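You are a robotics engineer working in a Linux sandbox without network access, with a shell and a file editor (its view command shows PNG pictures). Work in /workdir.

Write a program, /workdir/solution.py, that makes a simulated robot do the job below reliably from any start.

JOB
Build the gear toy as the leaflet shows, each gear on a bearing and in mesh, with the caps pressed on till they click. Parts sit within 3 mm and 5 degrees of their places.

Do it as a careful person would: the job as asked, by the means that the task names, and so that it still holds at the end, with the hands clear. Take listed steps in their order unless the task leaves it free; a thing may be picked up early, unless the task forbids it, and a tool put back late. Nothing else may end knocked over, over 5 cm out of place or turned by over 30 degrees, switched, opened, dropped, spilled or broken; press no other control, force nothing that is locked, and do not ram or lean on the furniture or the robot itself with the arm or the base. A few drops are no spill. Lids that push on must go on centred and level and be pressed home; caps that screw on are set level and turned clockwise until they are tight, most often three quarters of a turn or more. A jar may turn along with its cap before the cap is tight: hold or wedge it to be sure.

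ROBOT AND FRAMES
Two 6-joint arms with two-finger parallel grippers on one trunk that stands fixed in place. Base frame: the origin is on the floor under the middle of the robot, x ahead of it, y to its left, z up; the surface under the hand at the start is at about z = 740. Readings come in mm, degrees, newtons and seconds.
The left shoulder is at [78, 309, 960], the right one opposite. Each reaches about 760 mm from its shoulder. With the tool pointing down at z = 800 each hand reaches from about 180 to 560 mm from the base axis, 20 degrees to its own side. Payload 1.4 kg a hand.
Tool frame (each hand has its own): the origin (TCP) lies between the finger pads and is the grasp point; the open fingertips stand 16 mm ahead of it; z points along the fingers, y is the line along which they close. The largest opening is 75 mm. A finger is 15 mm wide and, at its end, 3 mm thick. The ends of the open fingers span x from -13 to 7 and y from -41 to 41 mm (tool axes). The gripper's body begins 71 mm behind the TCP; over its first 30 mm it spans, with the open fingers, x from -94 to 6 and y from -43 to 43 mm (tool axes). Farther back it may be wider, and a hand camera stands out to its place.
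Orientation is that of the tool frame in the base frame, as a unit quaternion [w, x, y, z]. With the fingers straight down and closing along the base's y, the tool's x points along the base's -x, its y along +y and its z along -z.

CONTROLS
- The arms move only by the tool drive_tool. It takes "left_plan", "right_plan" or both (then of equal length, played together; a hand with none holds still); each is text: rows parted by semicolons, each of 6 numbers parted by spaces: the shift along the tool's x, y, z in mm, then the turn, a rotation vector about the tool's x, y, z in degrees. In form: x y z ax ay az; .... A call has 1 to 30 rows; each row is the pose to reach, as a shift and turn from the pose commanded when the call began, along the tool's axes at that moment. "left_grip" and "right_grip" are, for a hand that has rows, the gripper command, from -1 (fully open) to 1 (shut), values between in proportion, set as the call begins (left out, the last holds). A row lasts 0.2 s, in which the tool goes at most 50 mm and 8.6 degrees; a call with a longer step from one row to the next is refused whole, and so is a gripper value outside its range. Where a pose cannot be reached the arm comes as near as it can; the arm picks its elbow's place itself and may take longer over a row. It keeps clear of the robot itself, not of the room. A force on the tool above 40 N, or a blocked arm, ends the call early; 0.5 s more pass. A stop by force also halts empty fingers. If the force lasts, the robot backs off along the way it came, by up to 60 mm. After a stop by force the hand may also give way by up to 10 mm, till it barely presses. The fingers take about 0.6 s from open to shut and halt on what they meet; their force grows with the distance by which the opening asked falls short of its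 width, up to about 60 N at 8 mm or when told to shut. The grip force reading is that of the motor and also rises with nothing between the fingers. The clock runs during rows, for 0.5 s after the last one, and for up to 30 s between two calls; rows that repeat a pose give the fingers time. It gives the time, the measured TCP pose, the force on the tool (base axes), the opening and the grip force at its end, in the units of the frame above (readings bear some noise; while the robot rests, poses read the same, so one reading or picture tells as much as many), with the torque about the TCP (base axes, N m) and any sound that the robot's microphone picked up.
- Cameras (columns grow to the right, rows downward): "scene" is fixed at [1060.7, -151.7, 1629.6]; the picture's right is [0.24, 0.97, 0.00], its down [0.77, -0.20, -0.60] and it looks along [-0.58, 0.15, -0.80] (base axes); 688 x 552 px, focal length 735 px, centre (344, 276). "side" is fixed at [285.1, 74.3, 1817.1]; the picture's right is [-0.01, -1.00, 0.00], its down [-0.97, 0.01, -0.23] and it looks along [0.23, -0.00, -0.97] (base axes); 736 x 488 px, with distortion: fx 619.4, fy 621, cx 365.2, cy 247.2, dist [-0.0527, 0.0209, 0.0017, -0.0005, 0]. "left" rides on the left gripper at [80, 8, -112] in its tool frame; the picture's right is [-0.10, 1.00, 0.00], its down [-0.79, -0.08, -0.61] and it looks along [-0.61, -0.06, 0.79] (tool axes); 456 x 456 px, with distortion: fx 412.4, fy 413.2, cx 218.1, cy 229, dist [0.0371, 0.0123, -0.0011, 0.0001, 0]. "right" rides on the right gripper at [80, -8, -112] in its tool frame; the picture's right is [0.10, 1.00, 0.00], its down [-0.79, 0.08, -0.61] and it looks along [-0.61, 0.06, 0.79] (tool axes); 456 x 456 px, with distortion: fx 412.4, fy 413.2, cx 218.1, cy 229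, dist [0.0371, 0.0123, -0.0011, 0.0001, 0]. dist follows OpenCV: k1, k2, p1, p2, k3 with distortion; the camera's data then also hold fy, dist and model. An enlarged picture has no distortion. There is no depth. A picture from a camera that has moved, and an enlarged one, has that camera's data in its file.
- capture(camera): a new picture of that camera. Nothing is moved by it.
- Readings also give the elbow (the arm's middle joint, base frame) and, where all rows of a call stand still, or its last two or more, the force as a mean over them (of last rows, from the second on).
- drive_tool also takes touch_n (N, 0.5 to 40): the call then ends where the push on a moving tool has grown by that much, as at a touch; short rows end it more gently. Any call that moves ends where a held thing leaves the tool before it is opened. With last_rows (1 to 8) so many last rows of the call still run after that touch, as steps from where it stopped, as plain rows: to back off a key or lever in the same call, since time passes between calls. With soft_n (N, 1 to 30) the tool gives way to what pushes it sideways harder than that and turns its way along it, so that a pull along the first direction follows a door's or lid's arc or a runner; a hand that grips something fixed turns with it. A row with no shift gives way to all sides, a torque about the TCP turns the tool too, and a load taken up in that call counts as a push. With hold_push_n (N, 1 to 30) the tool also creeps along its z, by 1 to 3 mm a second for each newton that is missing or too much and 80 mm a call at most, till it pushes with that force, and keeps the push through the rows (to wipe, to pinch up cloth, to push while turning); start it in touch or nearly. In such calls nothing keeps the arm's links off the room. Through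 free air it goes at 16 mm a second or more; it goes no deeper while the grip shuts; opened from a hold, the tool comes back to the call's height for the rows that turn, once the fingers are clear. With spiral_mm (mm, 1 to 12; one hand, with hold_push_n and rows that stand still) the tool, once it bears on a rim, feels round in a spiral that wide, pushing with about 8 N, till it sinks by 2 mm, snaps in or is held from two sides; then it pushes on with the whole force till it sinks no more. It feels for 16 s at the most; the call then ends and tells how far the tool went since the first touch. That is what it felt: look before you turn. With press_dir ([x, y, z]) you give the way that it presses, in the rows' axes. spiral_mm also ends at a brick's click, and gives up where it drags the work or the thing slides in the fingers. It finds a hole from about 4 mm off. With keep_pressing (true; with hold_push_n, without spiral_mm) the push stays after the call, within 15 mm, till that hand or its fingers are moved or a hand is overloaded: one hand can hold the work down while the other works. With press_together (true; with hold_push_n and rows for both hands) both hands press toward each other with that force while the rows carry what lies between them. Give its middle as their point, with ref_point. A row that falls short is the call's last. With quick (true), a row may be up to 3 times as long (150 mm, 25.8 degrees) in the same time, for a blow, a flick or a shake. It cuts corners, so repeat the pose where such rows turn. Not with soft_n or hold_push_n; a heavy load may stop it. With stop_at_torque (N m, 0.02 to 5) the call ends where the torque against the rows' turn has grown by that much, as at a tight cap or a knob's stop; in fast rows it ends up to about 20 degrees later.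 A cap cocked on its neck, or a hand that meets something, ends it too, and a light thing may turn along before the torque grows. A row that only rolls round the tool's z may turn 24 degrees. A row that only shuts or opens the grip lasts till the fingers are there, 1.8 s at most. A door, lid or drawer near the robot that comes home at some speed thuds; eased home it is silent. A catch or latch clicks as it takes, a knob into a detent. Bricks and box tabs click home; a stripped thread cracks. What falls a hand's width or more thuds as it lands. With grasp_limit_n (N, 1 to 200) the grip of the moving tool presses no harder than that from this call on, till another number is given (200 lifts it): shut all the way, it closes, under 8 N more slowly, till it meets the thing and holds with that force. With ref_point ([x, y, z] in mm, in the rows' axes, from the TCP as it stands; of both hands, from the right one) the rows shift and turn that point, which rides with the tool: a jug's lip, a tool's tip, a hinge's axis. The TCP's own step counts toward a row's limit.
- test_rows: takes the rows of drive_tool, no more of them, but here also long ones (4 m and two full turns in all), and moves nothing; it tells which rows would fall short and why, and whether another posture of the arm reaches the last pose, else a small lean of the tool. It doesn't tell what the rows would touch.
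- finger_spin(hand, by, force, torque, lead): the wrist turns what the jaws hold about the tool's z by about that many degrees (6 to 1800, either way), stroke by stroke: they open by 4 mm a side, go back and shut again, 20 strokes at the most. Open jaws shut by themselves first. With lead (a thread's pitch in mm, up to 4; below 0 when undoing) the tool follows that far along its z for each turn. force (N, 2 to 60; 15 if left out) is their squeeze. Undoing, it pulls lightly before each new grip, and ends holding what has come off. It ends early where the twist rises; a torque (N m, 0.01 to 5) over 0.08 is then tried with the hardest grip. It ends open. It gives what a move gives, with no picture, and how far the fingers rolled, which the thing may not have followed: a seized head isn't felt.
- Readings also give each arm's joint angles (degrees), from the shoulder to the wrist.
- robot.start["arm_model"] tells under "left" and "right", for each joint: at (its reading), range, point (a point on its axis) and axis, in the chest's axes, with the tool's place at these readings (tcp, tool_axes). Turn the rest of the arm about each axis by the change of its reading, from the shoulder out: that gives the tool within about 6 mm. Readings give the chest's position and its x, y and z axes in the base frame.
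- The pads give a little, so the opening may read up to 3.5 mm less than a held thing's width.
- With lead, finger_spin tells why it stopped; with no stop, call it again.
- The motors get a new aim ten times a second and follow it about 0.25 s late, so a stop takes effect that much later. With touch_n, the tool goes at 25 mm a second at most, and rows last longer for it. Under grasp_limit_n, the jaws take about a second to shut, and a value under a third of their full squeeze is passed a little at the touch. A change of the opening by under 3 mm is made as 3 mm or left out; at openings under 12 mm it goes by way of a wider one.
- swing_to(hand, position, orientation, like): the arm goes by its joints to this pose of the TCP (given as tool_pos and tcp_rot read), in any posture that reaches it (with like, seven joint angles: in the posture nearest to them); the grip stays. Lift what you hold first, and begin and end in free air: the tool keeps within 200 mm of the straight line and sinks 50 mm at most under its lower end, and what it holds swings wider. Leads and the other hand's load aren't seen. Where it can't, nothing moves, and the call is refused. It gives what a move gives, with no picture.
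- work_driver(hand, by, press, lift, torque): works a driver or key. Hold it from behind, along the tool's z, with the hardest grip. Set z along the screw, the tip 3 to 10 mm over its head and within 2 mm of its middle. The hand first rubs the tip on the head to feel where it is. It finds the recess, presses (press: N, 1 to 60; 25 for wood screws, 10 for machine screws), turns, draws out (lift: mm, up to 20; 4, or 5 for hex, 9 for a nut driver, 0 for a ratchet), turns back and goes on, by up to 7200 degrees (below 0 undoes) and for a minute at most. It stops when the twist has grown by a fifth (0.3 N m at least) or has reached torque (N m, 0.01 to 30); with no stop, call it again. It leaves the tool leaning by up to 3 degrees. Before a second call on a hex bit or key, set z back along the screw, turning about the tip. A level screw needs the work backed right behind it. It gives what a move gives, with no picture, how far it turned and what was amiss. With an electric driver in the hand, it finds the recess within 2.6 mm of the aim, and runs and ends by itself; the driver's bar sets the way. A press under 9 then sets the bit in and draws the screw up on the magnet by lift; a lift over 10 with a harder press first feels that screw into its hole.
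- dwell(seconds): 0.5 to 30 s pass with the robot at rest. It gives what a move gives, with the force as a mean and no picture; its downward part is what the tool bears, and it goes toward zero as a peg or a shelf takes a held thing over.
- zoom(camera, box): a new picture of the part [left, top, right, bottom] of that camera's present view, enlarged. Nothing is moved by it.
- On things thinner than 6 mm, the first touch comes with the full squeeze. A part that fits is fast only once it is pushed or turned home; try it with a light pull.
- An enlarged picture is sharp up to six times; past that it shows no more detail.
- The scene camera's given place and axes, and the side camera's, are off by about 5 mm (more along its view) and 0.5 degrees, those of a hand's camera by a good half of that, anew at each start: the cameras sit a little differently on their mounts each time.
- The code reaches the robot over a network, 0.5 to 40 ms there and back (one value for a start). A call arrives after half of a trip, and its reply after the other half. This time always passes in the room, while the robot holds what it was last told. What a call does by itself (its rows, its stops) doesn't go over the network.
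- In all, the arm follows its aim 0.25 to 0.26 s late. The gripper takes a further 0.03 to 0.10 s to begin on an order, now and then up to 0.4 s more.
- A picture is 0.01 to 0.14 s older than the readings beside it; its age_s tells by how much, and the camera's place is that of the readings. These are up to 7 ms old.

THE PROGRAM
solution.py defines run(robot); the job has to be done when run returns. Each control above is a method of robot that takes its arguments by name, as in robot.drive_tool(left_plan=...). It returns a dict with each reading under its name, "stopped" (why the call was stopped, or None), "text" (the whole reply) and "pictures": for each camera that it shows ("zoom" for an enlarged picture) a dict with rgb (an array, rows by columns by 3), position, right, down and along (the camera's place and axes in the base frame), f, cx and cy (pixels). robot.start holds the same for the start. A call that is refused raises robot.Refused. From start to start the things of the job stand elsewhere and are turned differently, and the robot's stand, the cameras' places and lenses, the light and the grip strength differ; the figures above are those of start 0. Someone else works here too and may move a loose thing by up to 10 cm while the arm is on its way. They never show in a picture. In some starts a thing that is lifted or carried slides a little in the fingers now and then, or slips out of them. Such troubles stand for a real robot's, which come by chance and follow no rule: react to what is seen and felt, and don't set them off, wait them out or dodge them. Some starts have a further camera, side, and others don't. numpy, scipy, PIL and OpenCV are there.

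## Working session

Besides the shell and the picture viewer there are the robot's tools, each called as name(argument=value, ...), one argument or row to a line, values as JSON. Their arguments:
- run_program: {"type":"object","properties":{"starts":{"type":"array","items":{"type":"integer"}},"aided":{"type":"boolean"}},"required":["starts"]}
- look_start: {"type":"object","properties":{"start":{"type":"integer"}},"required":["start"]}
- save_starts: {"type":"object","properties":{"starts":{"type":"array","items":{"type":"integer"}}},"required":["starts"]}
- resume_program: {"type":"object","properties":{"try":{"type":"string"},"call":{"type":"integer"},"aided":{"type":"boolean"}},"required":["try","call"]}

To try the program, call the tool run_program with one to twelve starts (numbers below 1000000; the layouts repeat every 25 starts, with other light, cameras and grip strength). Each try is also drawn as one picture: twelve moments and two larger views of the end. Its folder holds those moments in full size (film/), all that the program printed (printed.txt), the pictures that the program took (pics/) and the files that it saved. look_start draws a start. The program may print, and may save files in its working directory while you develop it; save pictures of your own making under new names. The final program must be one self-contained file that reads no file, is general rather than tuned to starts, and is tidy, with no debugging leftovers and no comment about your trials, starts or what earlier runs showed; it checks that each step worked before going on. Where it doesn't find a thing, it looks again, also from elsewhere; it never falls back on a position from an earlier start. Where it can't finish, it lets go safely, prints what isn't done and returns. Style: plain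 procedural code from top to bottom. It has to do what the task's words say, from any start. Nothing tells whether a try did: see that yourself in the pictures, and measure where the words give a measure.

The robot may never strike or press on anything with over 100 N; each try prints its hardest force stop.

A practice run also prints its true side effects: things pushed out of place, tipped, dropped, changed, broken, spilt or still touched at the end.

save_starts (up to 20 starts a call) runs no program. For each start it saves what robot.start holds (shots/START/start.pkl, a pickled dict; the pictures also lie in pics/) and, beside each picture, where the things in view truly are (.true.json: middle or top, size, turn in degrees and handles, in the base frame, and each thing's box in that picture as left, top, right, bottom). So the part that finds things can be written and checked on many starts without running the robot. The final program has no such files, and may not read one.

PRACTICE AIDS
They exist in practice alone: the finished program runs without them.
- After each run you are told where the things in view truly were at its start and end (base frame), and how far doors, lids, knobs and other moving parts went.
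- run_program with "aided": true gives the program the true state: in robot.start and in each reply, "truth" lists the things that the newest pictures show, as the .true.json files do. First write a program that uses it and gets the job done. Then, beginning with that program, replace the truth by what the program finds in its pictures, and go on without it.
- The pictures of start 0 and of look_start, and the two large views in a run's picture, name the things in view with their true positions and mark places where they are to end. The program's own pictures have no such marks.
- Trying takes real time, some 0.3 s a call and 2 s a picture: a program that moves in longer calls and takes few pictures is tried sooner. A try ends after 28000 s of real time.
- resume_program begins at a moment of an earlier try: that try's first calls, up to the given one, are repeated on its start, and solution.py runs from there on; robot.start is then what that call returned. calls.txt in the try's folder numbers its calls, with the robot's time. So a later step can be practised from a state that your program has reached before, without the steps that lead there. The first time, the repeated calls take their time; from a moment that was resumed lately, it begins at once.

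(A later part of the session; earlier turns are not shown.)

```bash
cd /workdir; ls; wc -l src/*.py; cat build.sh
```

```text
__pycache__
build.sh
bundle.py
cal.pkl
devlib.py
exp1.py
exp2.py
exp3.py
exp4.py
exp5.py
kin.py
lg.sh
m1.png
m2.png
mont.py
pics
runs
shapes.py
shots
show.py
solution.py
src
start0
t1.py
t10.py
t11.py
t12.py
t13.py
t14.py
t15.py
t16.py
t17.py
t18.py
t19.py
t2.py
t20.py
t21.py
t22.py
t23.py
t3.py
t4.py
t5.py
t6.py
t7.py
t8.py
t9.py
vis.py
   85 src/a_math.py
   62 src/b_arm.py
  154 src/c_shapes.py
  188 src/d_vision.py
  136 src/e_motion.py
  120 src/f_calibrate.py
  225 src/g_survey.py
  211 src/h_plan.py
  269 src/i_handle.py
 1450 total
#!/bin/sh
cd /workdir && cat src/*.py "$@" > solution.py && python3 -c "import solution"
```

```bash
cd /workdir; cat src/a_math.py src/b_arm.py src/c_shapes.py
```

```text
"""Builds the gear toy: spacers, bearings, gears and caps go onto the five axles in the leaflet's order."""
import cv2
import numpy as np
from scipy.ndimage import distance_transform_edt
from scipy.optimize import least_squares
from scipy.spatial import ConvexHull
from scipy.spatial.transform import Rotation

cv2.setNumThreads(1)
inv = np.linalg.inv
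norm = np.linalg.norm
UP = np.array([0.0, 0.0, 1.0])
HANDS = ("right", "left")


# ---------------------------------------------------------------- poses (4 x 4, mm and degrees)

def turn(vector):
    return Rotation.from_rotvec(np.radians(np.asarray(vector, float))).as_matrix()


def turn_of(R):
    return np.degrees(Rotation.from_matrix(R).as_rotvec())


def euler(order, *angles):
    """Turns about the named axes, each riding on the one before; the angles may be arrays."""
    R = np.eye(3)
    for name, angle in zip(order, angles):
        K, a = np.cross(np.eye(3), np.eye(3)["XYZ".index(name)]), np.radians(angle)[..., None, None]
        R = R @ (np.eye(3) + np.sin(a) * K + (1 - np.cos(a)) * (K @ K))
    return R


def pose(p=(0, 0, 0), R=np.eye(3)):
    p = np.asarray(p, float)
    T = np.zeros(np.broadcast_shapes(p.shape[:-1], R.shape[:-2]) + (4, 4))
    T[..., :3, :3], T[..., :3, 3], T[..., 3, 3] = R, p, 1
    return T


def apply(T, P):
    return np.asarray(P, float) @ np.swapaxes(T[..., :3, :3], -1, -2) + (T[:3, 3] if T.ndim == 2 else T[:, None, :3, 3])


def unit(v):
    return v / np.maximum(norm(v, axis=-1, keepdims=True), 1e-9)


def wrap(angle, period=360.0):
    return (angle + period / 2) % period - period / 2


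def nudged(T, x):
    """T shifted by x[:3] and turned about its origin by x[3:], both along the base's axes."""
    return pose(T[:3, 3] + x[:3], turn(x[3:]) @ T[:3, :3])


def shifted(T, d):
    return pose(T[..., :3, 3] + d, T[..., :3, :3])


def offset(T, T0):
    return np.concatenate([T[..., :3, 3] - T0[..., :3, 3], turn_of(T[..., :3, :3] @ np.swapaxes(T0[..., :3, :3], -1, -2))], -1)


def turn_between(a, b):
    """The least rotation that takes the unit vector a to b."""
    axis = np.cross(a, b)
    return turn(unit(axis) * np.degrees(np.arctan2(norm(axis), a @ b)))


def heading(v):
    return np.degrees(np.arctan2(v[..., 1], v[..., 0]))


def lean(T):
    return np.degrees(np.arccos(np.clip(T[..., 2, 2], -1, 1)))


def facing(yaw, pitch, roll=0.0):
    """Tool orientation: straight down at pitch 0; a positive pitch swings the fingers out toward the heading yaw."""
    return euler("ZYZ", yaw, 180.0 - np.asarray(pitch), roll)


# ---------------------------------------------------------------- the arms' geometry

LINK_TO_TOOL = np.array([[0.0, 0, 1], [0, 1, 0], [-1, 0, 0]])
USED_JOINTS = [0, 1, 3, 4, 5, 6]


def arm_from_model(start, hand):
    """Link lengths and limits, with the joints counted as: swing, three bends (downward), side bend, roll."""
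    model, chest = start["arm_model"][hand], np.array(start["chest position"], float)
    at, span, point, axis = (np.array(model[k], float)[USED_JOINTS] for k in ("at", "range", "point", "axis"))
    point += chest
    tool = pose(model["tcp"] + chest, Rotation.from_matrix(np.array(model["tool_axes"]).T).as_matrix())
    wrist = point[4] + axis[4] * ((point[5] - point[4]) @ axis[4])
    arm = dict(hand=hand, foot=np.r_[point[0, :2], point[1, 2]], shoulder=norm(point[1, :2] - point[0, :2]),
               links=norm(np.diff([point[1], point[2], point[3], wrist], axis=0), axis=1),
               tip=(tool[:3, 3] - wrist) @ tool[:3, :3], limits=np.tile([-360.0, 360.0], (6, 1)))
    q = inverse(arm, tool)[0]
    side = euler("ZY", q[0], q[1:4].sum())
    arm["sign"] = np.sign((axis * [UP, side[:, 1], side[:, 1], side[:, 1], side[:, 2], tool[:3, 2]]).sum(1))
    arm["zero"] = q - arm["sign"] * at
    arm["limits"] = np.sort(span * arm["sign"][:, None] + arm["zero"][:, None], axis=1)
    return arm


def forward(arm, q):
    bends = np.radians(np.cumsum(q[..., 1:4], -1))
    out, swing = arm["shoulder"] + np.cos(bends) @ arm["links"], np.radians(q[..., 0])
    wrist = arm["foot"] + np.stack([out * np.cos(swing), out * np.sin(swing), -np.sin(bends) @ arm["links"]], -1)
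    R = euler("Z", q[..., 0]) @ euler("YZX", q[..., 1:4].sum(-1), q[..., 4], q[..., 5]) @ LINK_TO_TOOL
    return pose(wrist + R @ arm["tip"], R)


def inverse(arm, T):
    """Joint angles for tool poses, and the margin (mm of reach or degrees of a joint) that they leave."""
    wrist = T[..., :3, 3] - T[..., :3, :3] @ arm["tip"] - arm["foot"]
    swing = heading(wrist)
    M = euler("Z", -swing) @ T[..., :3, :3] @ LINK_TO_TOOL.T
    last = np.arctan2(-M[..., 2, 0], M[..., 0, 0])
    a, b, c = arm["links"]
    out, down = norm(wrist[..., :2], axis=-1) - arm["shoulder"] - c * np.cos(last), -wrist[..., 2] - c * np.sin(last)
    span = np.hypot(out, down)
    elbow = np.arccos(np.clip((span ** 2 - a * a - b * b) / (2 * a * b), -1, 1))
    first = np.arctan2(down, out) - np.arctan2(b * np.sin(elbow), a + b * np.cos(elbow))
    q = np.stack([swing, *np.degrees([first, elbow, last - first - elbow, np.arcsin(np.clip(M[..., 1, 0], -1, 1)),
                                      np.arctan2(-M[..., 1, 2], M[..., 1, 1])])], -1)
    return q, np.minimum(a + b - span, np.minimum(q - arm["limits"][:, 0], arm["limits"][:, 1] - q).min(-1))


def truly(arm, T):
    """Where the tool really is when the motors read T."""
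    return shifted(forward(arm, inverse(arm, T)[0] + arm["error"][:6]), arm["error"][6:])


def as_read(arm, T):
    """What the motors read when the tool really is at T."""
    return forward(arm, inverse(arm, shifted(T, -arm["error"][6:]))[0] - arm["error"][:6])


def reach_margin(arm, T):
    return np.minimum(inverse(arm, shifted(T, -arm["error"][6:]))[1], inverse(arm, as_read(arm, T))[1])


# ---------------------------------------------------------------- the shapes of the toy and of the hand
# A shape lists its edges as rings (x, y, radius, z, weight), tubes (x, y, radius, z0, z1, weight) and
# lines (from, to, weight), and what blocks the view as solids (x, y, radius, z0, z1) and convex hulls.

COLOURS = ("red", "orange", "yellow", "green", "blue")
STEP = 11.0
AXLES = np.array([((i - 2) * 35.5, 10.23 if i % 2 else -10.23, 54.1 + STEP * i) for i in range(5)])
PLATE_TOP, COLLAR_TOP, MAT_THICKNESS = 16.0, 17.1, 9.0
PLATE = np.array([(sx * 95.74 + 13.5 * np.cos(a), sy * 35.41 + 13.5 * np.sin(a))
                  for k, (sx, sy) in enumerate([(1, 1), (-1, 1), (-1, -1), (1, -1)])
                  for a in np.radians(90 * k + np.linspace(0, 90, 5))])
WHEEL_PITCH, PINION_PITCH = 360 / 22, 360 / 10
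HANDLE = (19.3, 0.0, 24.6)


def hull(points):
    return np.unique(ConvexHull(points).equations.round(5), axis=0)


def base_shape():
    shape = dict(rings=[], tubes=[], lines=[], solids=[])
    for x, y, top in AXLES:
        shape["rings"] += [(x, -39.64, 5.22, PLATE_TOP + 0.1, 1.5), (x, y, 2.58, top, 1.5), (x, y, 3.84, top - 2.18, 1),
                           (x, y, 8.2, COLLAR_TOP, 0.5)]
        shape["tubes"] += [(x, y, 3.84, COLLAR_TOP, top - 2.18, 1)]
        shape["solids"] += [(x, y, 3.84, PLATE_TOP, top - 2.18), (x, y, 2.58, PLATE_TOP, top)]
    for z, weight in ((3.56, 0.4), (15.56, 1)):
        shape["lines"] += [((*p, z), (*q, z), weight) for p, q in zip(PLATE, np.roll(PLATE, 1, 0))]
    shape["hulls"] = [hull([(*p, z) for p in PLATE for z in (3.56, 15.56)])]
    return shape


def spacer_shape(height):
    h = height / 2
    rings = [(0, 0, r, side * (h - drop), weight) for side in (-1, 1)
             for r, drop, weight in ((7.87, 0.46, 1), (7.31, 0, 0.4), (4.07, 0.68, 1))]
    return dict(rings=rings, tubes=[(0, 0, 7.87, 0.46 - h, h - 0.46, 1.5)], solids=[(0, 0, 7.87, 0.7 - h, h - 0.7)])


def bearing_shape():
    rings = [(0, 0, r, side * z, weight) for side in (-1, 1)
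             for r, z, weight in ((11, 3.03, 1), (8.91, 3.56, 1), (5.94, 3.14, 1), (4.06, 3.0, 0.7))]
    return dict(rings=rings, tubes=[(0, 0, 11, -3.03, 3.03, 1.5)], solids=[(0, 0, 11, -3.0, 3.0)])


def cap_shape():
    return dict(rings=[(0, 0, 9, -6.7, 1), (0, 0, 9, 5, 1), (0, 0, 7, 7, 1), (0, 0, 4.1, -6.8, 1.5)],
                tubes=[(0, 0, 9, -6.7, 5, 1.5)], solids=[(0, 0, 9, -6.7, 5), (0, 0, 7, 0, 7)])


def teeth(count, profile, low, high):
    """Edges of a ring of teeth; the profile gives (radius, half width) from the root to the tip."""
    lines = []
    for R in euler("Z", np.arange(count) * 360 / count):
        for side in (-1, 1):
            flank = [R @ (r, side * w, high) for r, w in profile]
            lines += [(p, q, 1) for p, q in zip(flank, flank[1:])]
        lines.append((R @ (profile[-1][0], 0, low), R @ (profile[-1][0], 0, high), 0.5))
    return lines


def wheel_shape():
    return dict(rings=[(0, 0, 24.15, -5, 1), (0, 0, 4.24, 12.08, 2)], solids=[(0, 0, 25.5, -13, -5.1), (0, 0, 9, -13, 12)],
                lines=teeth(22, [(24.15, 2.09), (27.1, 1.59), (29.5, 0.56)], -12.24, -5))


def gear_shape(crank):
    shape = wheel_shape()
    if crank:
        x, y, top = HANDLE
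        shape["rings"] += [(0, 0, 10.36, 12.5, 1), (0, 0, 10.36, -5, 0.5), (x, y, 4.44, top - 1.5, 1), (x, y, 2.96, top, 1),
                           (x, y, 3.47, -5, 1)]
        shape["tubes"] = [(0, 0, 10.36, -5, 12.5, 1), (x, y, 4.44, top - 13, top - 1.5, 1), (x, y, 3.47, -5, 7, 1)]
        shape["solids"] += [(0, 0, 10.36, -13, 12), (x, y, 3.47, -5, top), (x, y, 4.44, top - 13, top - 1.5)]
    else:
        shape["lines"] += teeth(10, [(9, 0.47), (12.16, 0.49), (14.6, 0.25)], -5, 12.78)
        shape["solids"] += [(0, 0, 12, -13, 9)]
    return shape


def make_kinds():
    """For each kind of part: its size, the width that the fingers take it by and how far down they may reach."""
    kinds = {"bearing": dict(sort="bearing", colour=None, radius=11.0, height=7.0, grip=22.0, depth=10.0, peg=8.0, shape=bearing_shape()),
             "cap": dict(sort="cap", colour=None, radius=9.0, height=14.0, grip=18.0, depth=10.5, shape=cap_shape())}
    for i, colour in enumerate(COLOURS):
        kinds[colour + " gear"] = dict(sort="gear", colour=colour, radius=29.5, height=26.0, grip=20.7 if i == 4 else 29.2,
                                       depth=15.0, shape=gear_shape(i == 4), crank=i == 4)
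        if i:
            kinds[colour + " spacer"] = dict(sort="spacer", colour=colour, radius=7.9, height=STEP * i, grip=15.8, depth=17.0,
                                             shape=spacer_shape(STEP * i))
    for name, kind in kinds.items():
        kind.update(name=name, bulk=[(0, 0, kind["radius"], -kind["height"] / 2, kind["height"] / 2)])
        if kind["sort"] == "gear":
            kind["bulk"] = [(0, 0, 29.5, -13, -5), (0, 0, kind["grip"] / 2, -5, 13)] + [(*HANDLE[:2], 4.5, -5, HANDLE[2])] * kind["crank"]
    return kinds


def bulk_points(solids, T):
    """For each of the solids, points round its two ends."""
    ring = euler("Z", np.arange(0, 360, 22.5))[:, :, 0]
    return [apply(T, np.concatenate([r * ring + (x, y, z) for z in ends])) for x, y, r, *ends in solids]


def toy_shape(fitted):
    """The base with the parts that are on it. The gears, which may turn, only block the view."""
    shape = {key: list(items) for key, items in BASE_SHAPE.items()}
    for part in fitted:
        own = dict(solids=part["bulk"]) if part["sort"] == "gear" else part["shape"]
        for key, items in own.items():
            for x, y, r, *rest in items:
                heights = 1 if key == "rings" else 2
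                shape[key].append((*apply(part["seat"], (x, y, 0))[:2], r, *np.add(rest[:heights], part["seat"][2, 3]), *rest[heights:]))
    return shape


def finger_outline(width):
    """The edges of the fingers as the hand's camera sees them, in the tool frame."""
    edges = [((6.2, 3.47, 11.6), (6.2, 7.6, -11.4), 1), ((6.2, 7.6, -11.4), (6.2, 21.8, -45.3), 1),
             ((6.2, 0, 15.7), (6.2, 2.74, 15.7), 4), ((4.2, 0, 15.7), (-6.8, 0.07, 15.7), 1),
             ((-6.8, 0.07, 15.7), (-20.8, 0.25, -0.3), 1), ((-20.8, 0.25, -0.3), (-40.8, 1.56, -25.3), 1)]
    return dict(lines=[(*(np.add([p, q], (0, width / 2, 0)) * (1, side, 1)), weight) for p, q, weight in edges for side in (-1, 1)])


def finger_pieces(width):
    levels = [(-6, 3.2, 16), (-29, 7.6, -11), (-47, 16, -31), (-66, 22, -46), (-95, 24.5, -53)]
    slices = [np.array([(x, width / 2 + y, z) for x in (front, 7) for y in (0, thick)]) for front, thick, z in levels]
    return [np.r_[a, b] * (1, side, 1) for a, b in zip(slices, slices[1:]) for side in (-1, 1)]


def box(xs, ys, zs):
    return np.array([(x, y, z) for z in zs for x in xs for y in ys], float)


def hand_shape(width):
    pieces = finger_pieces(width) + [box((-95, 7), (-65, 65), (-53, -90))]
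    return dict(hulls=[hull(piece) for piece in pieces])


def hand_points(width):
    """Points all over the fingers, the gripper's body and its camera, in the tool frame."""
    pieces = [(piece, (4, 1, 5)) for piece in finger_pieces(width)[:2]] + [(piece, (6, 2, 3)) for piece in finger_pieces(width)[2:]]
    pieces += [(box((-95, 7), (-45, 45), (-56, -88)), (9, 8, 2)), (box((7, 72), (-20, 20), (-116, -128)), (6, 4, 2)),
               (box((72, 100), (-22, 22), (-106, -135)), (4, 5, 3))]
    points = []
    for corners, counts in pieces:
        u, v, w = (np.linspace([1, 0], [0, 1], max(n, 2)) for n in counts)
        points.append(np.einsum("ka,ib,jc,abcd->kijd", w, u, v, corners.reshape(2, 2, 2, 3)).reshape(-1, 3))
    return np.unique(np.concatenate(points).round(1), axis=0)


BASE_SHAPE, WHEEL_SHAPE = base_shape(), wheel_shape()
KINDS = make_kinds()
```

```bash
cd /workdir; cat src/d_vision.py src/e_motion.py
```

```text
# ---------------------------------------------------------------- fitting shapes to the edges in pictures

def project(view, P):
    X = (np.asarray(P, float) - view["T"][:3, 3]) @ view["T"][:3, :3]
    return X[..., :2] / np.maximum(X[..., 2:], 1.0) * view["f"] + view["centre"]


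def ray(view, uv):
    d = (np.asarray(uv, float) - view["centre"]) / view["f"]
    return unit(np.concatenate([d, np.ones(d.shape[:-1] + (1,))], -1) @ view["T"][:3, :3].T)


def on_level(view, P, z):
    """The point at height z that lies on the line of sight through P."""
    eye = view["T"][:3, 3]
    return eye + (P - eye) * (z - eye[2]) / (P[2] - eye[2])


def lookup(image, uv):
    return cv2.remap(image, uv.astype(np.float32), None, cv2.INTER_LINEAR, borderMode=cv2.BORDER_CONSTANT)


def edge_field(view, blur):
    """Edges as vectors at twice their angle, in units of the picture's grain."""
    if blur not in view["fields"]:
        lab = cv2.GaussianBlur(cv2.cvtColor(view["rgb"].astype(np.float32) / 255, cv2.COLOR_RGB2Lab), (0, 0), blur)
        gx, gy = cv2.Sobel(lab, cv2.CV_32F, 1, 0, scale=1 / 8), cv2.Sobel(lab, cv2.CV_32F, 0, 1, scale=1 / 8)
        c, s = (cv2.transform(a, np.float32([[1, 0.6, 0.6]])) for a in (gx * gx - gy * gy, 2 * gx * gy))
        size = np.sqrt(np.hypot(c, s)) + 1e-6
        grain = max(2 * float(np.percentile(size[::3, ::3], 30)), 0.5 / blur)
        view["fields"][blur] = np.dstack([c, s]) / (size * grain)[..., None]
    return view["fields"][blur]


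def doubled(normal):
    return np.c_[normal[:, 0] ** 2 - normal[:, 1] ** 2, 2 * normal[:, 0] * normal[:, 1]]


def strength(view, blur, uv, normal, steps):
    """The strength of edges that run across the normals, at the given steps along them."""
    v = lookup(edge_field(view, blur), uv[:, None] + steps[None, :, None] * normal[:, None])
    return np.maximum((v * doubled(normal)[:, None]).sum(2), 0) ** 2 / (np.hypot(v[..., 0], v[..., 1]) + 1e-6)


def squash(g):
    return g * g / (g * g + 4.0)


def edge_points(shape, eye, spacing):
    """Points on a shape's edges, with their directions and weights."""
    found, lines = [], list(shape.get("lines", ()))
    for x, y, r, z, weight in shape.get("rings", ()):
        n = int(np.clip(2 * np.pi * r / spacing, 10, 100))
        a = (np.arange(n) + 0.5) * 2 * np.pi / n
        found.append(np.stack(np.broadcast_arrays(x + r * np.cos(a), y + r * np.sin(a), z, -np.sin(a), np.cos(a), 0, weight), 1))
    for x, y, r, z0, z1, weight in shape.get("tubes", ()):
        distance = np.hypot(eye[0] - x, eye[1] - y)
        if distance > 1.5 * r:
            for a in np.arctan2(eye[1] - y, eye[0] - x) + np.array([-1, 1]) * np.arccos(r / distance):
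                lines.append((*((x + r * np.cos(a), y + r * np.sin(a), z) for z in (z0, z1)), weight))
    if lines:
        p, q, weight = (np.array(column, float) for column in zip(*lines))
        length = norm(q - p, axis=1)
        n = np.clip(length / spacing, 1, 60).astype(int)
        i = np.repeat(np.arange(len(n)), n)
        t = (np.arange(n.sum()) - (np.cumsum(n) - n)[i] + 0.5) / n[i]
        found.append(np.c_[p[i] + t[:, None] * (q - p)[i], unit(q - p)[i], (weight * np.minimum(1, length / spacing))[i]])
    return np.concatenate(found)


def hidden(shape, T, grow, P, eye):
    """Which of the points P the shape, placed at T and grown by a margin, hides from the eye."""
    P, eye = apply(inv(T), P), apply(inv(T), eye)
    D = np.where(np.abs(eye - P) < 1e-6, 1e-6, eye - P)
    blocked = np.zeros(len(P), bool)
    if "solids" in shape:
        x, y, r, z0, z1 = np.array(shape["solids"], float).T[:, :, None]
        u, v = P[:, 0] - x, P[:, 1] - y
        a, b = D[:, 0] ** 2 + D[:, 1] ** 2, u * D[:, 0] + v * D[:, 1]
        root = np.sqrt(np.maximum(b * b - a * (u * u + v * v - (r + grow) ** 2), 0))
        t0, t1 = (z0 - grow - P[:, 2]) / D[:, 2], (z1 + grow - P[:, 2]) / D[:, 2]
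        enter, leave = np.maximum((-b - root) / a, np.minimum(t0, t1)), np.minimum((-b + root) / a, np.maximum(t0, t1))
        blocked |= (np.maximum(enter, 0) < np.minimum(leave, 1)).any(0)
    for planes in shape.get("hulls", ()):
        slope = planes[:, :3] @ D.T + 1e-9
        t = (grow - planes[:, :3] @ P.T - planes[:, 3:]) / slope
        blocked |= np.where(slope < 0, t, 0).max(0) < np.where(slope > 0, t, 1).min(0).clip(None, 1)
    return blocked


def in_sight(view, P, others=()):
    eye, uv = view["T"][:3, 3], project(view, P)
    seen = ((P - eye) @ view["T"][:3, 2] > 20) & (uv > 3).all(1) & (uv < np.array(view["rgb"].shape[1::-1]) - 4).all(1)
    for other in (*view["blockers"], *others):
        seen[seen] = ~hidden(*other, P[seen], eye)
    return seen


def visible_edges(view, shape, T, others=()):
    eye = view["T"][:3, 3]
    edges = edge_points(shape, apply(inv(T), eye), 5.0 * max(norm(T[:3, 3] - eye), 60) / view["f"])
    P = apply(T, edges[:, :3])
    across = np.abs((edges[:, 3:6] @ T[:3, :3].T * unit(P - eye)).sum(1)) < 0.99
    return edges[across & in_sight(view, P, [(shape, T, -0.12), *others])]


def edges_in_picture(view, T, edges):
    P = apply(T, edges[:, :3])
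    uv = project(view, P)
    along = unit(project(view, P + 0.1 * edges[:, 3:6] @ T[:3, :3].T) - uv)
    return P, uv, np.c_[-along[:, 1], along[:, 0]]


def edge_score(view, T, edges):
    """The share of the edges that the picture bears out, 0 to 1."""
    if len(edges) < 8:
        return 0.0
    blur = view["blur"]
    g = strength(view, blur, *edges_in_picture(view, T, edges)[1:], blur * np.array([-0.8, 0, 0.8, -3.5, 3.5]))
    on, off = g[:, :3].max(1), g[:, 3:].mean(1)
    return float(np.average(squash(on) * np.clip(1.5 * (1 - off / (on + 1e-6)), 0, 1), weights=edges[:, 6]))


def best_shifts(view, shape, T, reach, others=(), count=2):
    """(score, pose) of the best matches when the shape is slid across the picture by up to reach mm."""
    edges, eye = visible_edges(view, shape, T, others), view["T"][:3, 3]
    if len(edges) < 12:
        return []
    if "coarse" not in view:
        field = cv2.resize(edge_field(view, 2.4), None, fx=0.5, fy=0.5, interpolation=cv2.INTER_AREA)
        size = norm(field, axis=2, keepdims=True) + 1e-6
        view["coarse"] = field / size * squash(size)
    pad = int(np.clip(reach * view["f"] / norm(T[:3, 3] - eye) / 2, 2, 90))
    _, uv, normal = edges_in_picture(view, T, edges)
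    ij = (uv / 2 + 0.25).astype(int)
    low, high = ij.min(0), ij.max(0) + 1
    template = np.zeros((high[1] - low[1], high[0] - low[0], 2), np.float32)
    np.add.at(template, (ij[:, 1] - low[1], ij[:, 0] - low[0]), doubled(normal) * edges[:, 6:] / edges[:, 6].sum())
    field = cv2.copyMakeBorder(view["coarse"], pad, pad, pad, pad, cv2.BORDER_CONSTANT)
    scores = cv2.matchTemplate(np.ascontiguousarray(field[low[1]:high[1] + 2 * pad, low[0]:high[0] + 2 * pad]), template, cv2.TM_CCORR)
    rows, cols = np.nonzero(scores == cv2.dilate(scores, np.ones((5, 5), np.uint8)))
    middle, found = project(view, T[:3, 3]), []
    for k in np.argsort(-scores[rows, cols])[:count]:
        R = turn_between(ray(view, middle), ray(view, middle + 2 * (np.array([cols[k], rows[k]]) - pad)))
        found.append((float(scores[rows[k], cols[k]]), pose(eye + R @ (T[:3, 3] - eye), T[:3, :3])))
    return found


def match_edges(view, T, edges, width):
    """For each edge point: the distance in pixels to the nearest edge seen, its weight, and its slope by the pose."""
    P, uv, normal = edges_in_picture(view, T, edges)
    steps = np.arange(-np.ceil(width) - 1, np.ceil(width) + 1.5)
    g = strength(view, view["blur"] if width < 5 else 1.6, uv, normal, steps)
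    before, here, after = g[:, :-2], g[:, 1:-1], g[:, 2:]
    merit = ((here >= before) & (here > after)) * np.sqrt(here) * squash(here) * np.exp(-2 * (steps[1:-1] / width) ** 2)
    best = np.arange(len(g)), merit.argmax(1)
    before, here, after, found = before[best], here[best], after[best], merit[best] > 0
    miss = steps[1:-1][best[1]] + 0.5 * (before - after) / np.minimum(before - 2 * here + after, -1e-6)
    X = (P - view["T"][:3, 3]) @ view["T"][:3, :3]
    slope = np.c_[normal, -(normal * X[:, :2]).sum(1) / X[:, 2]] * (view["f"] / X[:, 2:]) @ view["T"][:3, :3].T
    return miss * found, edges[:, 6] * squash(here) * found, np.c_[slope, np.radians(np.cross(P - T[:3, 3], slope))]


def refine(views, shape, T, prior, sigma, others=(), widths=(10, 7, 5, 3, 2.5, 2)):
    """Pulls the pose T onto the edges, held to the pose prior within sigma. Returns pose, score and information."""
    info = held = np.diag(1 / np.square(sigma, dtype=float))
    for width in widths:
        edges = [visible_edges(view, shape, T, others) for view in views]
        matches = [match_edges(view, T, e, width) for view, e in zip(views, edges) if len(e) >= 8]
        if not matches:
            return T, 0.0, held
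        miss, weight, slope = (np.concatenate(column) for column in zip(*matches))
        step = np.zeros(6)
        for scale in (width / 2, width / 3, width / 4, width / 4):
            robust = weight / (1 + ((miss - slope @ step) / scale) ** 2) ** 2 / max(width / 2, 1) ** 2
            info = slope.T @ (slope * robust[:, None]) + held
            step = np.linalg.solve(info, slope.T @ (robust * miss) + held @ offset(prior, T))
        T = nudged(T, step)
    return T, float(np.average([edge_score(v, T, e) for v, e in zip(views, edges)], weights=[len(e) + 1e-6 for e in edges])), info


def search(view, shape, guesses, reach, sigma, others=(), tries=3, widths=(10, 7, 5, 3, 2.5, 2)):
    """The best fit that starts from any of the guessed poses, each slid by up to reach mm."""
    starts = sorted((s for T in guesses for s in best_shifts(view, shape, T, reach, others, max(1, tries // len(guesses)))), key=lambda s: -s[0])
    fits = [refine([view], shape, T, T, sigma, others, widths) for _, T in starts[:tries]]
    return max(fits, key=lambda fit: fit[1], default=(guesses[0], 0.0, np.eye(6)))


# ---------------------------------------------------------------- moving the arms and taking pictures

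DEAD_BAND = np.array([0.05, 0.22, 0.25, 0.35, 0.3, 0.3])


class Trouble(Exception):
    """A step did not work out."""


def camera_pose(picture):
    axes = np.array([picture["right"], picture["down"], picture["along"]], float).T
    return pose(picture["position"], Rotation.from_matrix(axes).as_matrix())


def take_readings(arm, reply):
    hand = arm["hand"]
    arm["read"] = pose(reply[hand + "_tool_pos"], Rotation.from_quat(np.roll(reply[hand + "_tcp_rot"], -1)).as_matrix())
    arm["tool"] = truly(arm, arm["read"])
    arm["width"], arm["force"] = reply[hand + "_grip_width"], np.array(reply[hand + "_force"], float)
    return reply


def set_up_arm(robot, hand):
    arm = arm_from_model(robot.start, hand)
    picture = robot.start["pictures"][hand]
    arm.update(robot=robot, side=np.sign(arm["foot"][1]), error=np.zeros(9), trim=np.zeros(3), held=None,
               lens=dict(f=picture["f"], centre=np.array([picture["cx"], picture["cy"]]), size=np.array(picture["rgb"].shape[1::-1])))
    take_readings(arm, robot.start)
    arm["aim"] = arm["read"]
    arm["mount"] = arm["finger_mount"] = arm["given_mount"] = inv(arm["read"]) @ camera_pose(picture)
    return arm


def rest(arm):
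    return take_readings(arm, arm["robot"].dwell(seconds=0.5))


def swing(arm, T):
    """A free move by the joints."""
    aim = as_read(arm, T)
    try:
        reply = arm["robot"].swing_to(hand=arm["hand"], position=aim[:3, 3].tolist(),
                                      orientation=np.roll(Rotation.from_matrix(aim[:3, :3]).as_quat(), 1).tolist())
    except arm["robot"].Refused as refusal:
        raise Trouble("the %s arm cannot swing there (%s)" % (arm["hand"], refusal))
    take_readings(arm, reply)
    arm["aim"] = arm["read"] if reply["stopped"] else aim
    if reply["stopped"]:
        raise Trouble("the %s arm was stopped: %s" % (arm["hand"], reply["stopped"]))
    rest(arm)


def drive(arm, aims, speed, **options):
    """Sends the arm's aim along straight lines through the given poses (as read), at speed mm/s."""
    rows, last = [], arm["aim"]
    for aim in aims:
        step = offset(aim, last)
        count = int(np.ceil(max(norm(step[:3]) / (0.2 * speed), norm(step[3:]) / np.clip(0.1 * speed, 2, 7), 1)))
        rows += [nudged(last, step * k / count) for k in range(1, count + 1)]
        last = aim
    for first in range(0, len(rows), 30):
        moves = inv(arm["aim"]) @ np.array(rows[first:first + 30])
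        plan = ";".join(" ".join("%.3f" % v for v in row) for row in offset(moves, np.eye(4)))
        reply = take_readings(arm, arm["robot"].drive_tool(**{arm["hand"] + "_plan": plan}, **options))
        if reply["stopped"] or "out of reach" in reply["text"]:
            arm["aim"] = arm["read"]
            break
        arm["aim"] = arm["aim"] @ moves[-1]
    return reply


def aim_for(arm, T):
    """The aim with which the tool comes to rest at the true pose T, allowing for the joints' friction and sag."""
    q, now = inverse(arm, as_read(arm, T))[0], inverse(arm, arm["read"])[0]
    return shifted(forward(arm, q + DEAD_BAND * np.clip((q - now) / 0.25, -1, 1)), arm["trim"])


def move(arm, path, speed=120.0, within=12.0, **options):
    """Moves the tool through true poses in free air, and on toward the last till it is within so many mm."""
    *path, T = np.array(path, float).reshape(-1, 4, 4)
    for _ in range(4):
        reply = drive(arm, [shifted(as_read(arm, step), arm["trim"]) for step in path] + [aim_for(arm, T)], speed, **options)
        path, miss = [], (T - arm["tool"])[:3, 3]
        if reply["stopped"] or norm(miss) > 25:
            break
        if norm(miss * (1, 1, 0.6)) < within:
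            return
        arm["trim"] = np.clip(arm["trim"] + miss * (0.7 if norm(miss) > 3 else 0.25), -15, 15)
    if reply["stopped"] or norm(miss) > max(within, 5):
        arm["trim"] = np.zeros(3)
        raise Trouble("the %s arm did not get where it was sent (%s)" % (arm["hand"], reply["stopped"] or "%.0f mm short" % norm(miss)))


def grip_option(arm, width):
    return {arm["hand"] + "_grip": float(np.clip(1 - width / 37.5, -1, 1))}


def set_fingers(arm, width, **options):
    return drive(arm, [arm["aim"]], 50, **grip_option(arm, width), **options)


def place_view(arm, view):
    """Gives a picture its true camera pose, and the hand as something that blocks its sight."""
    view["tool"] = truly(arm, view["read"])
    view["T"], view["blockers"] = view["tool"] @ arm["mount"], [(hand_shape(view["width"]), view["tool"], 0.5)]
    return view


def picture(arm, middle=None, half=0.0):
    """The hand camera's whole view, or the part within half mm of the point middle, enlarged."""
    lens = arm["lens"]
    corners = np.r_[0, 0, lens["size"]]
    if middle is not None:
        camera = dict(lens, T=arm["tool"] @ arm["mount"])
        side = np.clip(half * lens["f"] / norm(middle - camera["T"][:3, 3]), lens["size"][0] / 12, lens["size"].min() / 2)
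        uv = np.clip(project(camera, middle), side, lens["size"] - side)
        corners = np.r_[uv - side, uv + side]
    shot = arm["robot"].zoom(camera=arm["hand"], box=[int(v) for v in corners])["pictures"]["zoom"]
    return place_view(arm, dict(rgb=np.ascontiguousarray(shot["rgb"]), f=float(shot["f"]), centre=np.array([shot["cx"], shot["cy"]]) - 0.5,
                                read=camera_pose(shot) @ inv(arm["given_mount"]), width=arm["width"], fields={}, blur=0.9))


def parking(cell, arm):
    return pose(arm["foot"] * (1, 1, 0) + (200, arm["side"] * 130, cell["table"] + 250), facing(0, 0))


def take_over(cell, arm):
    """Sends the other arm out of the way."""
    other = cell["arms"]["left" if arm["hand"] == "right" else "right"]
    if norm(offset(other["tool"], parking(cell, other))[:3]) > 40:
        if "mat" in cell:
            travel(cell, other, parking(cell, other))
        else:
            swing(other, parking(cell, other))
```

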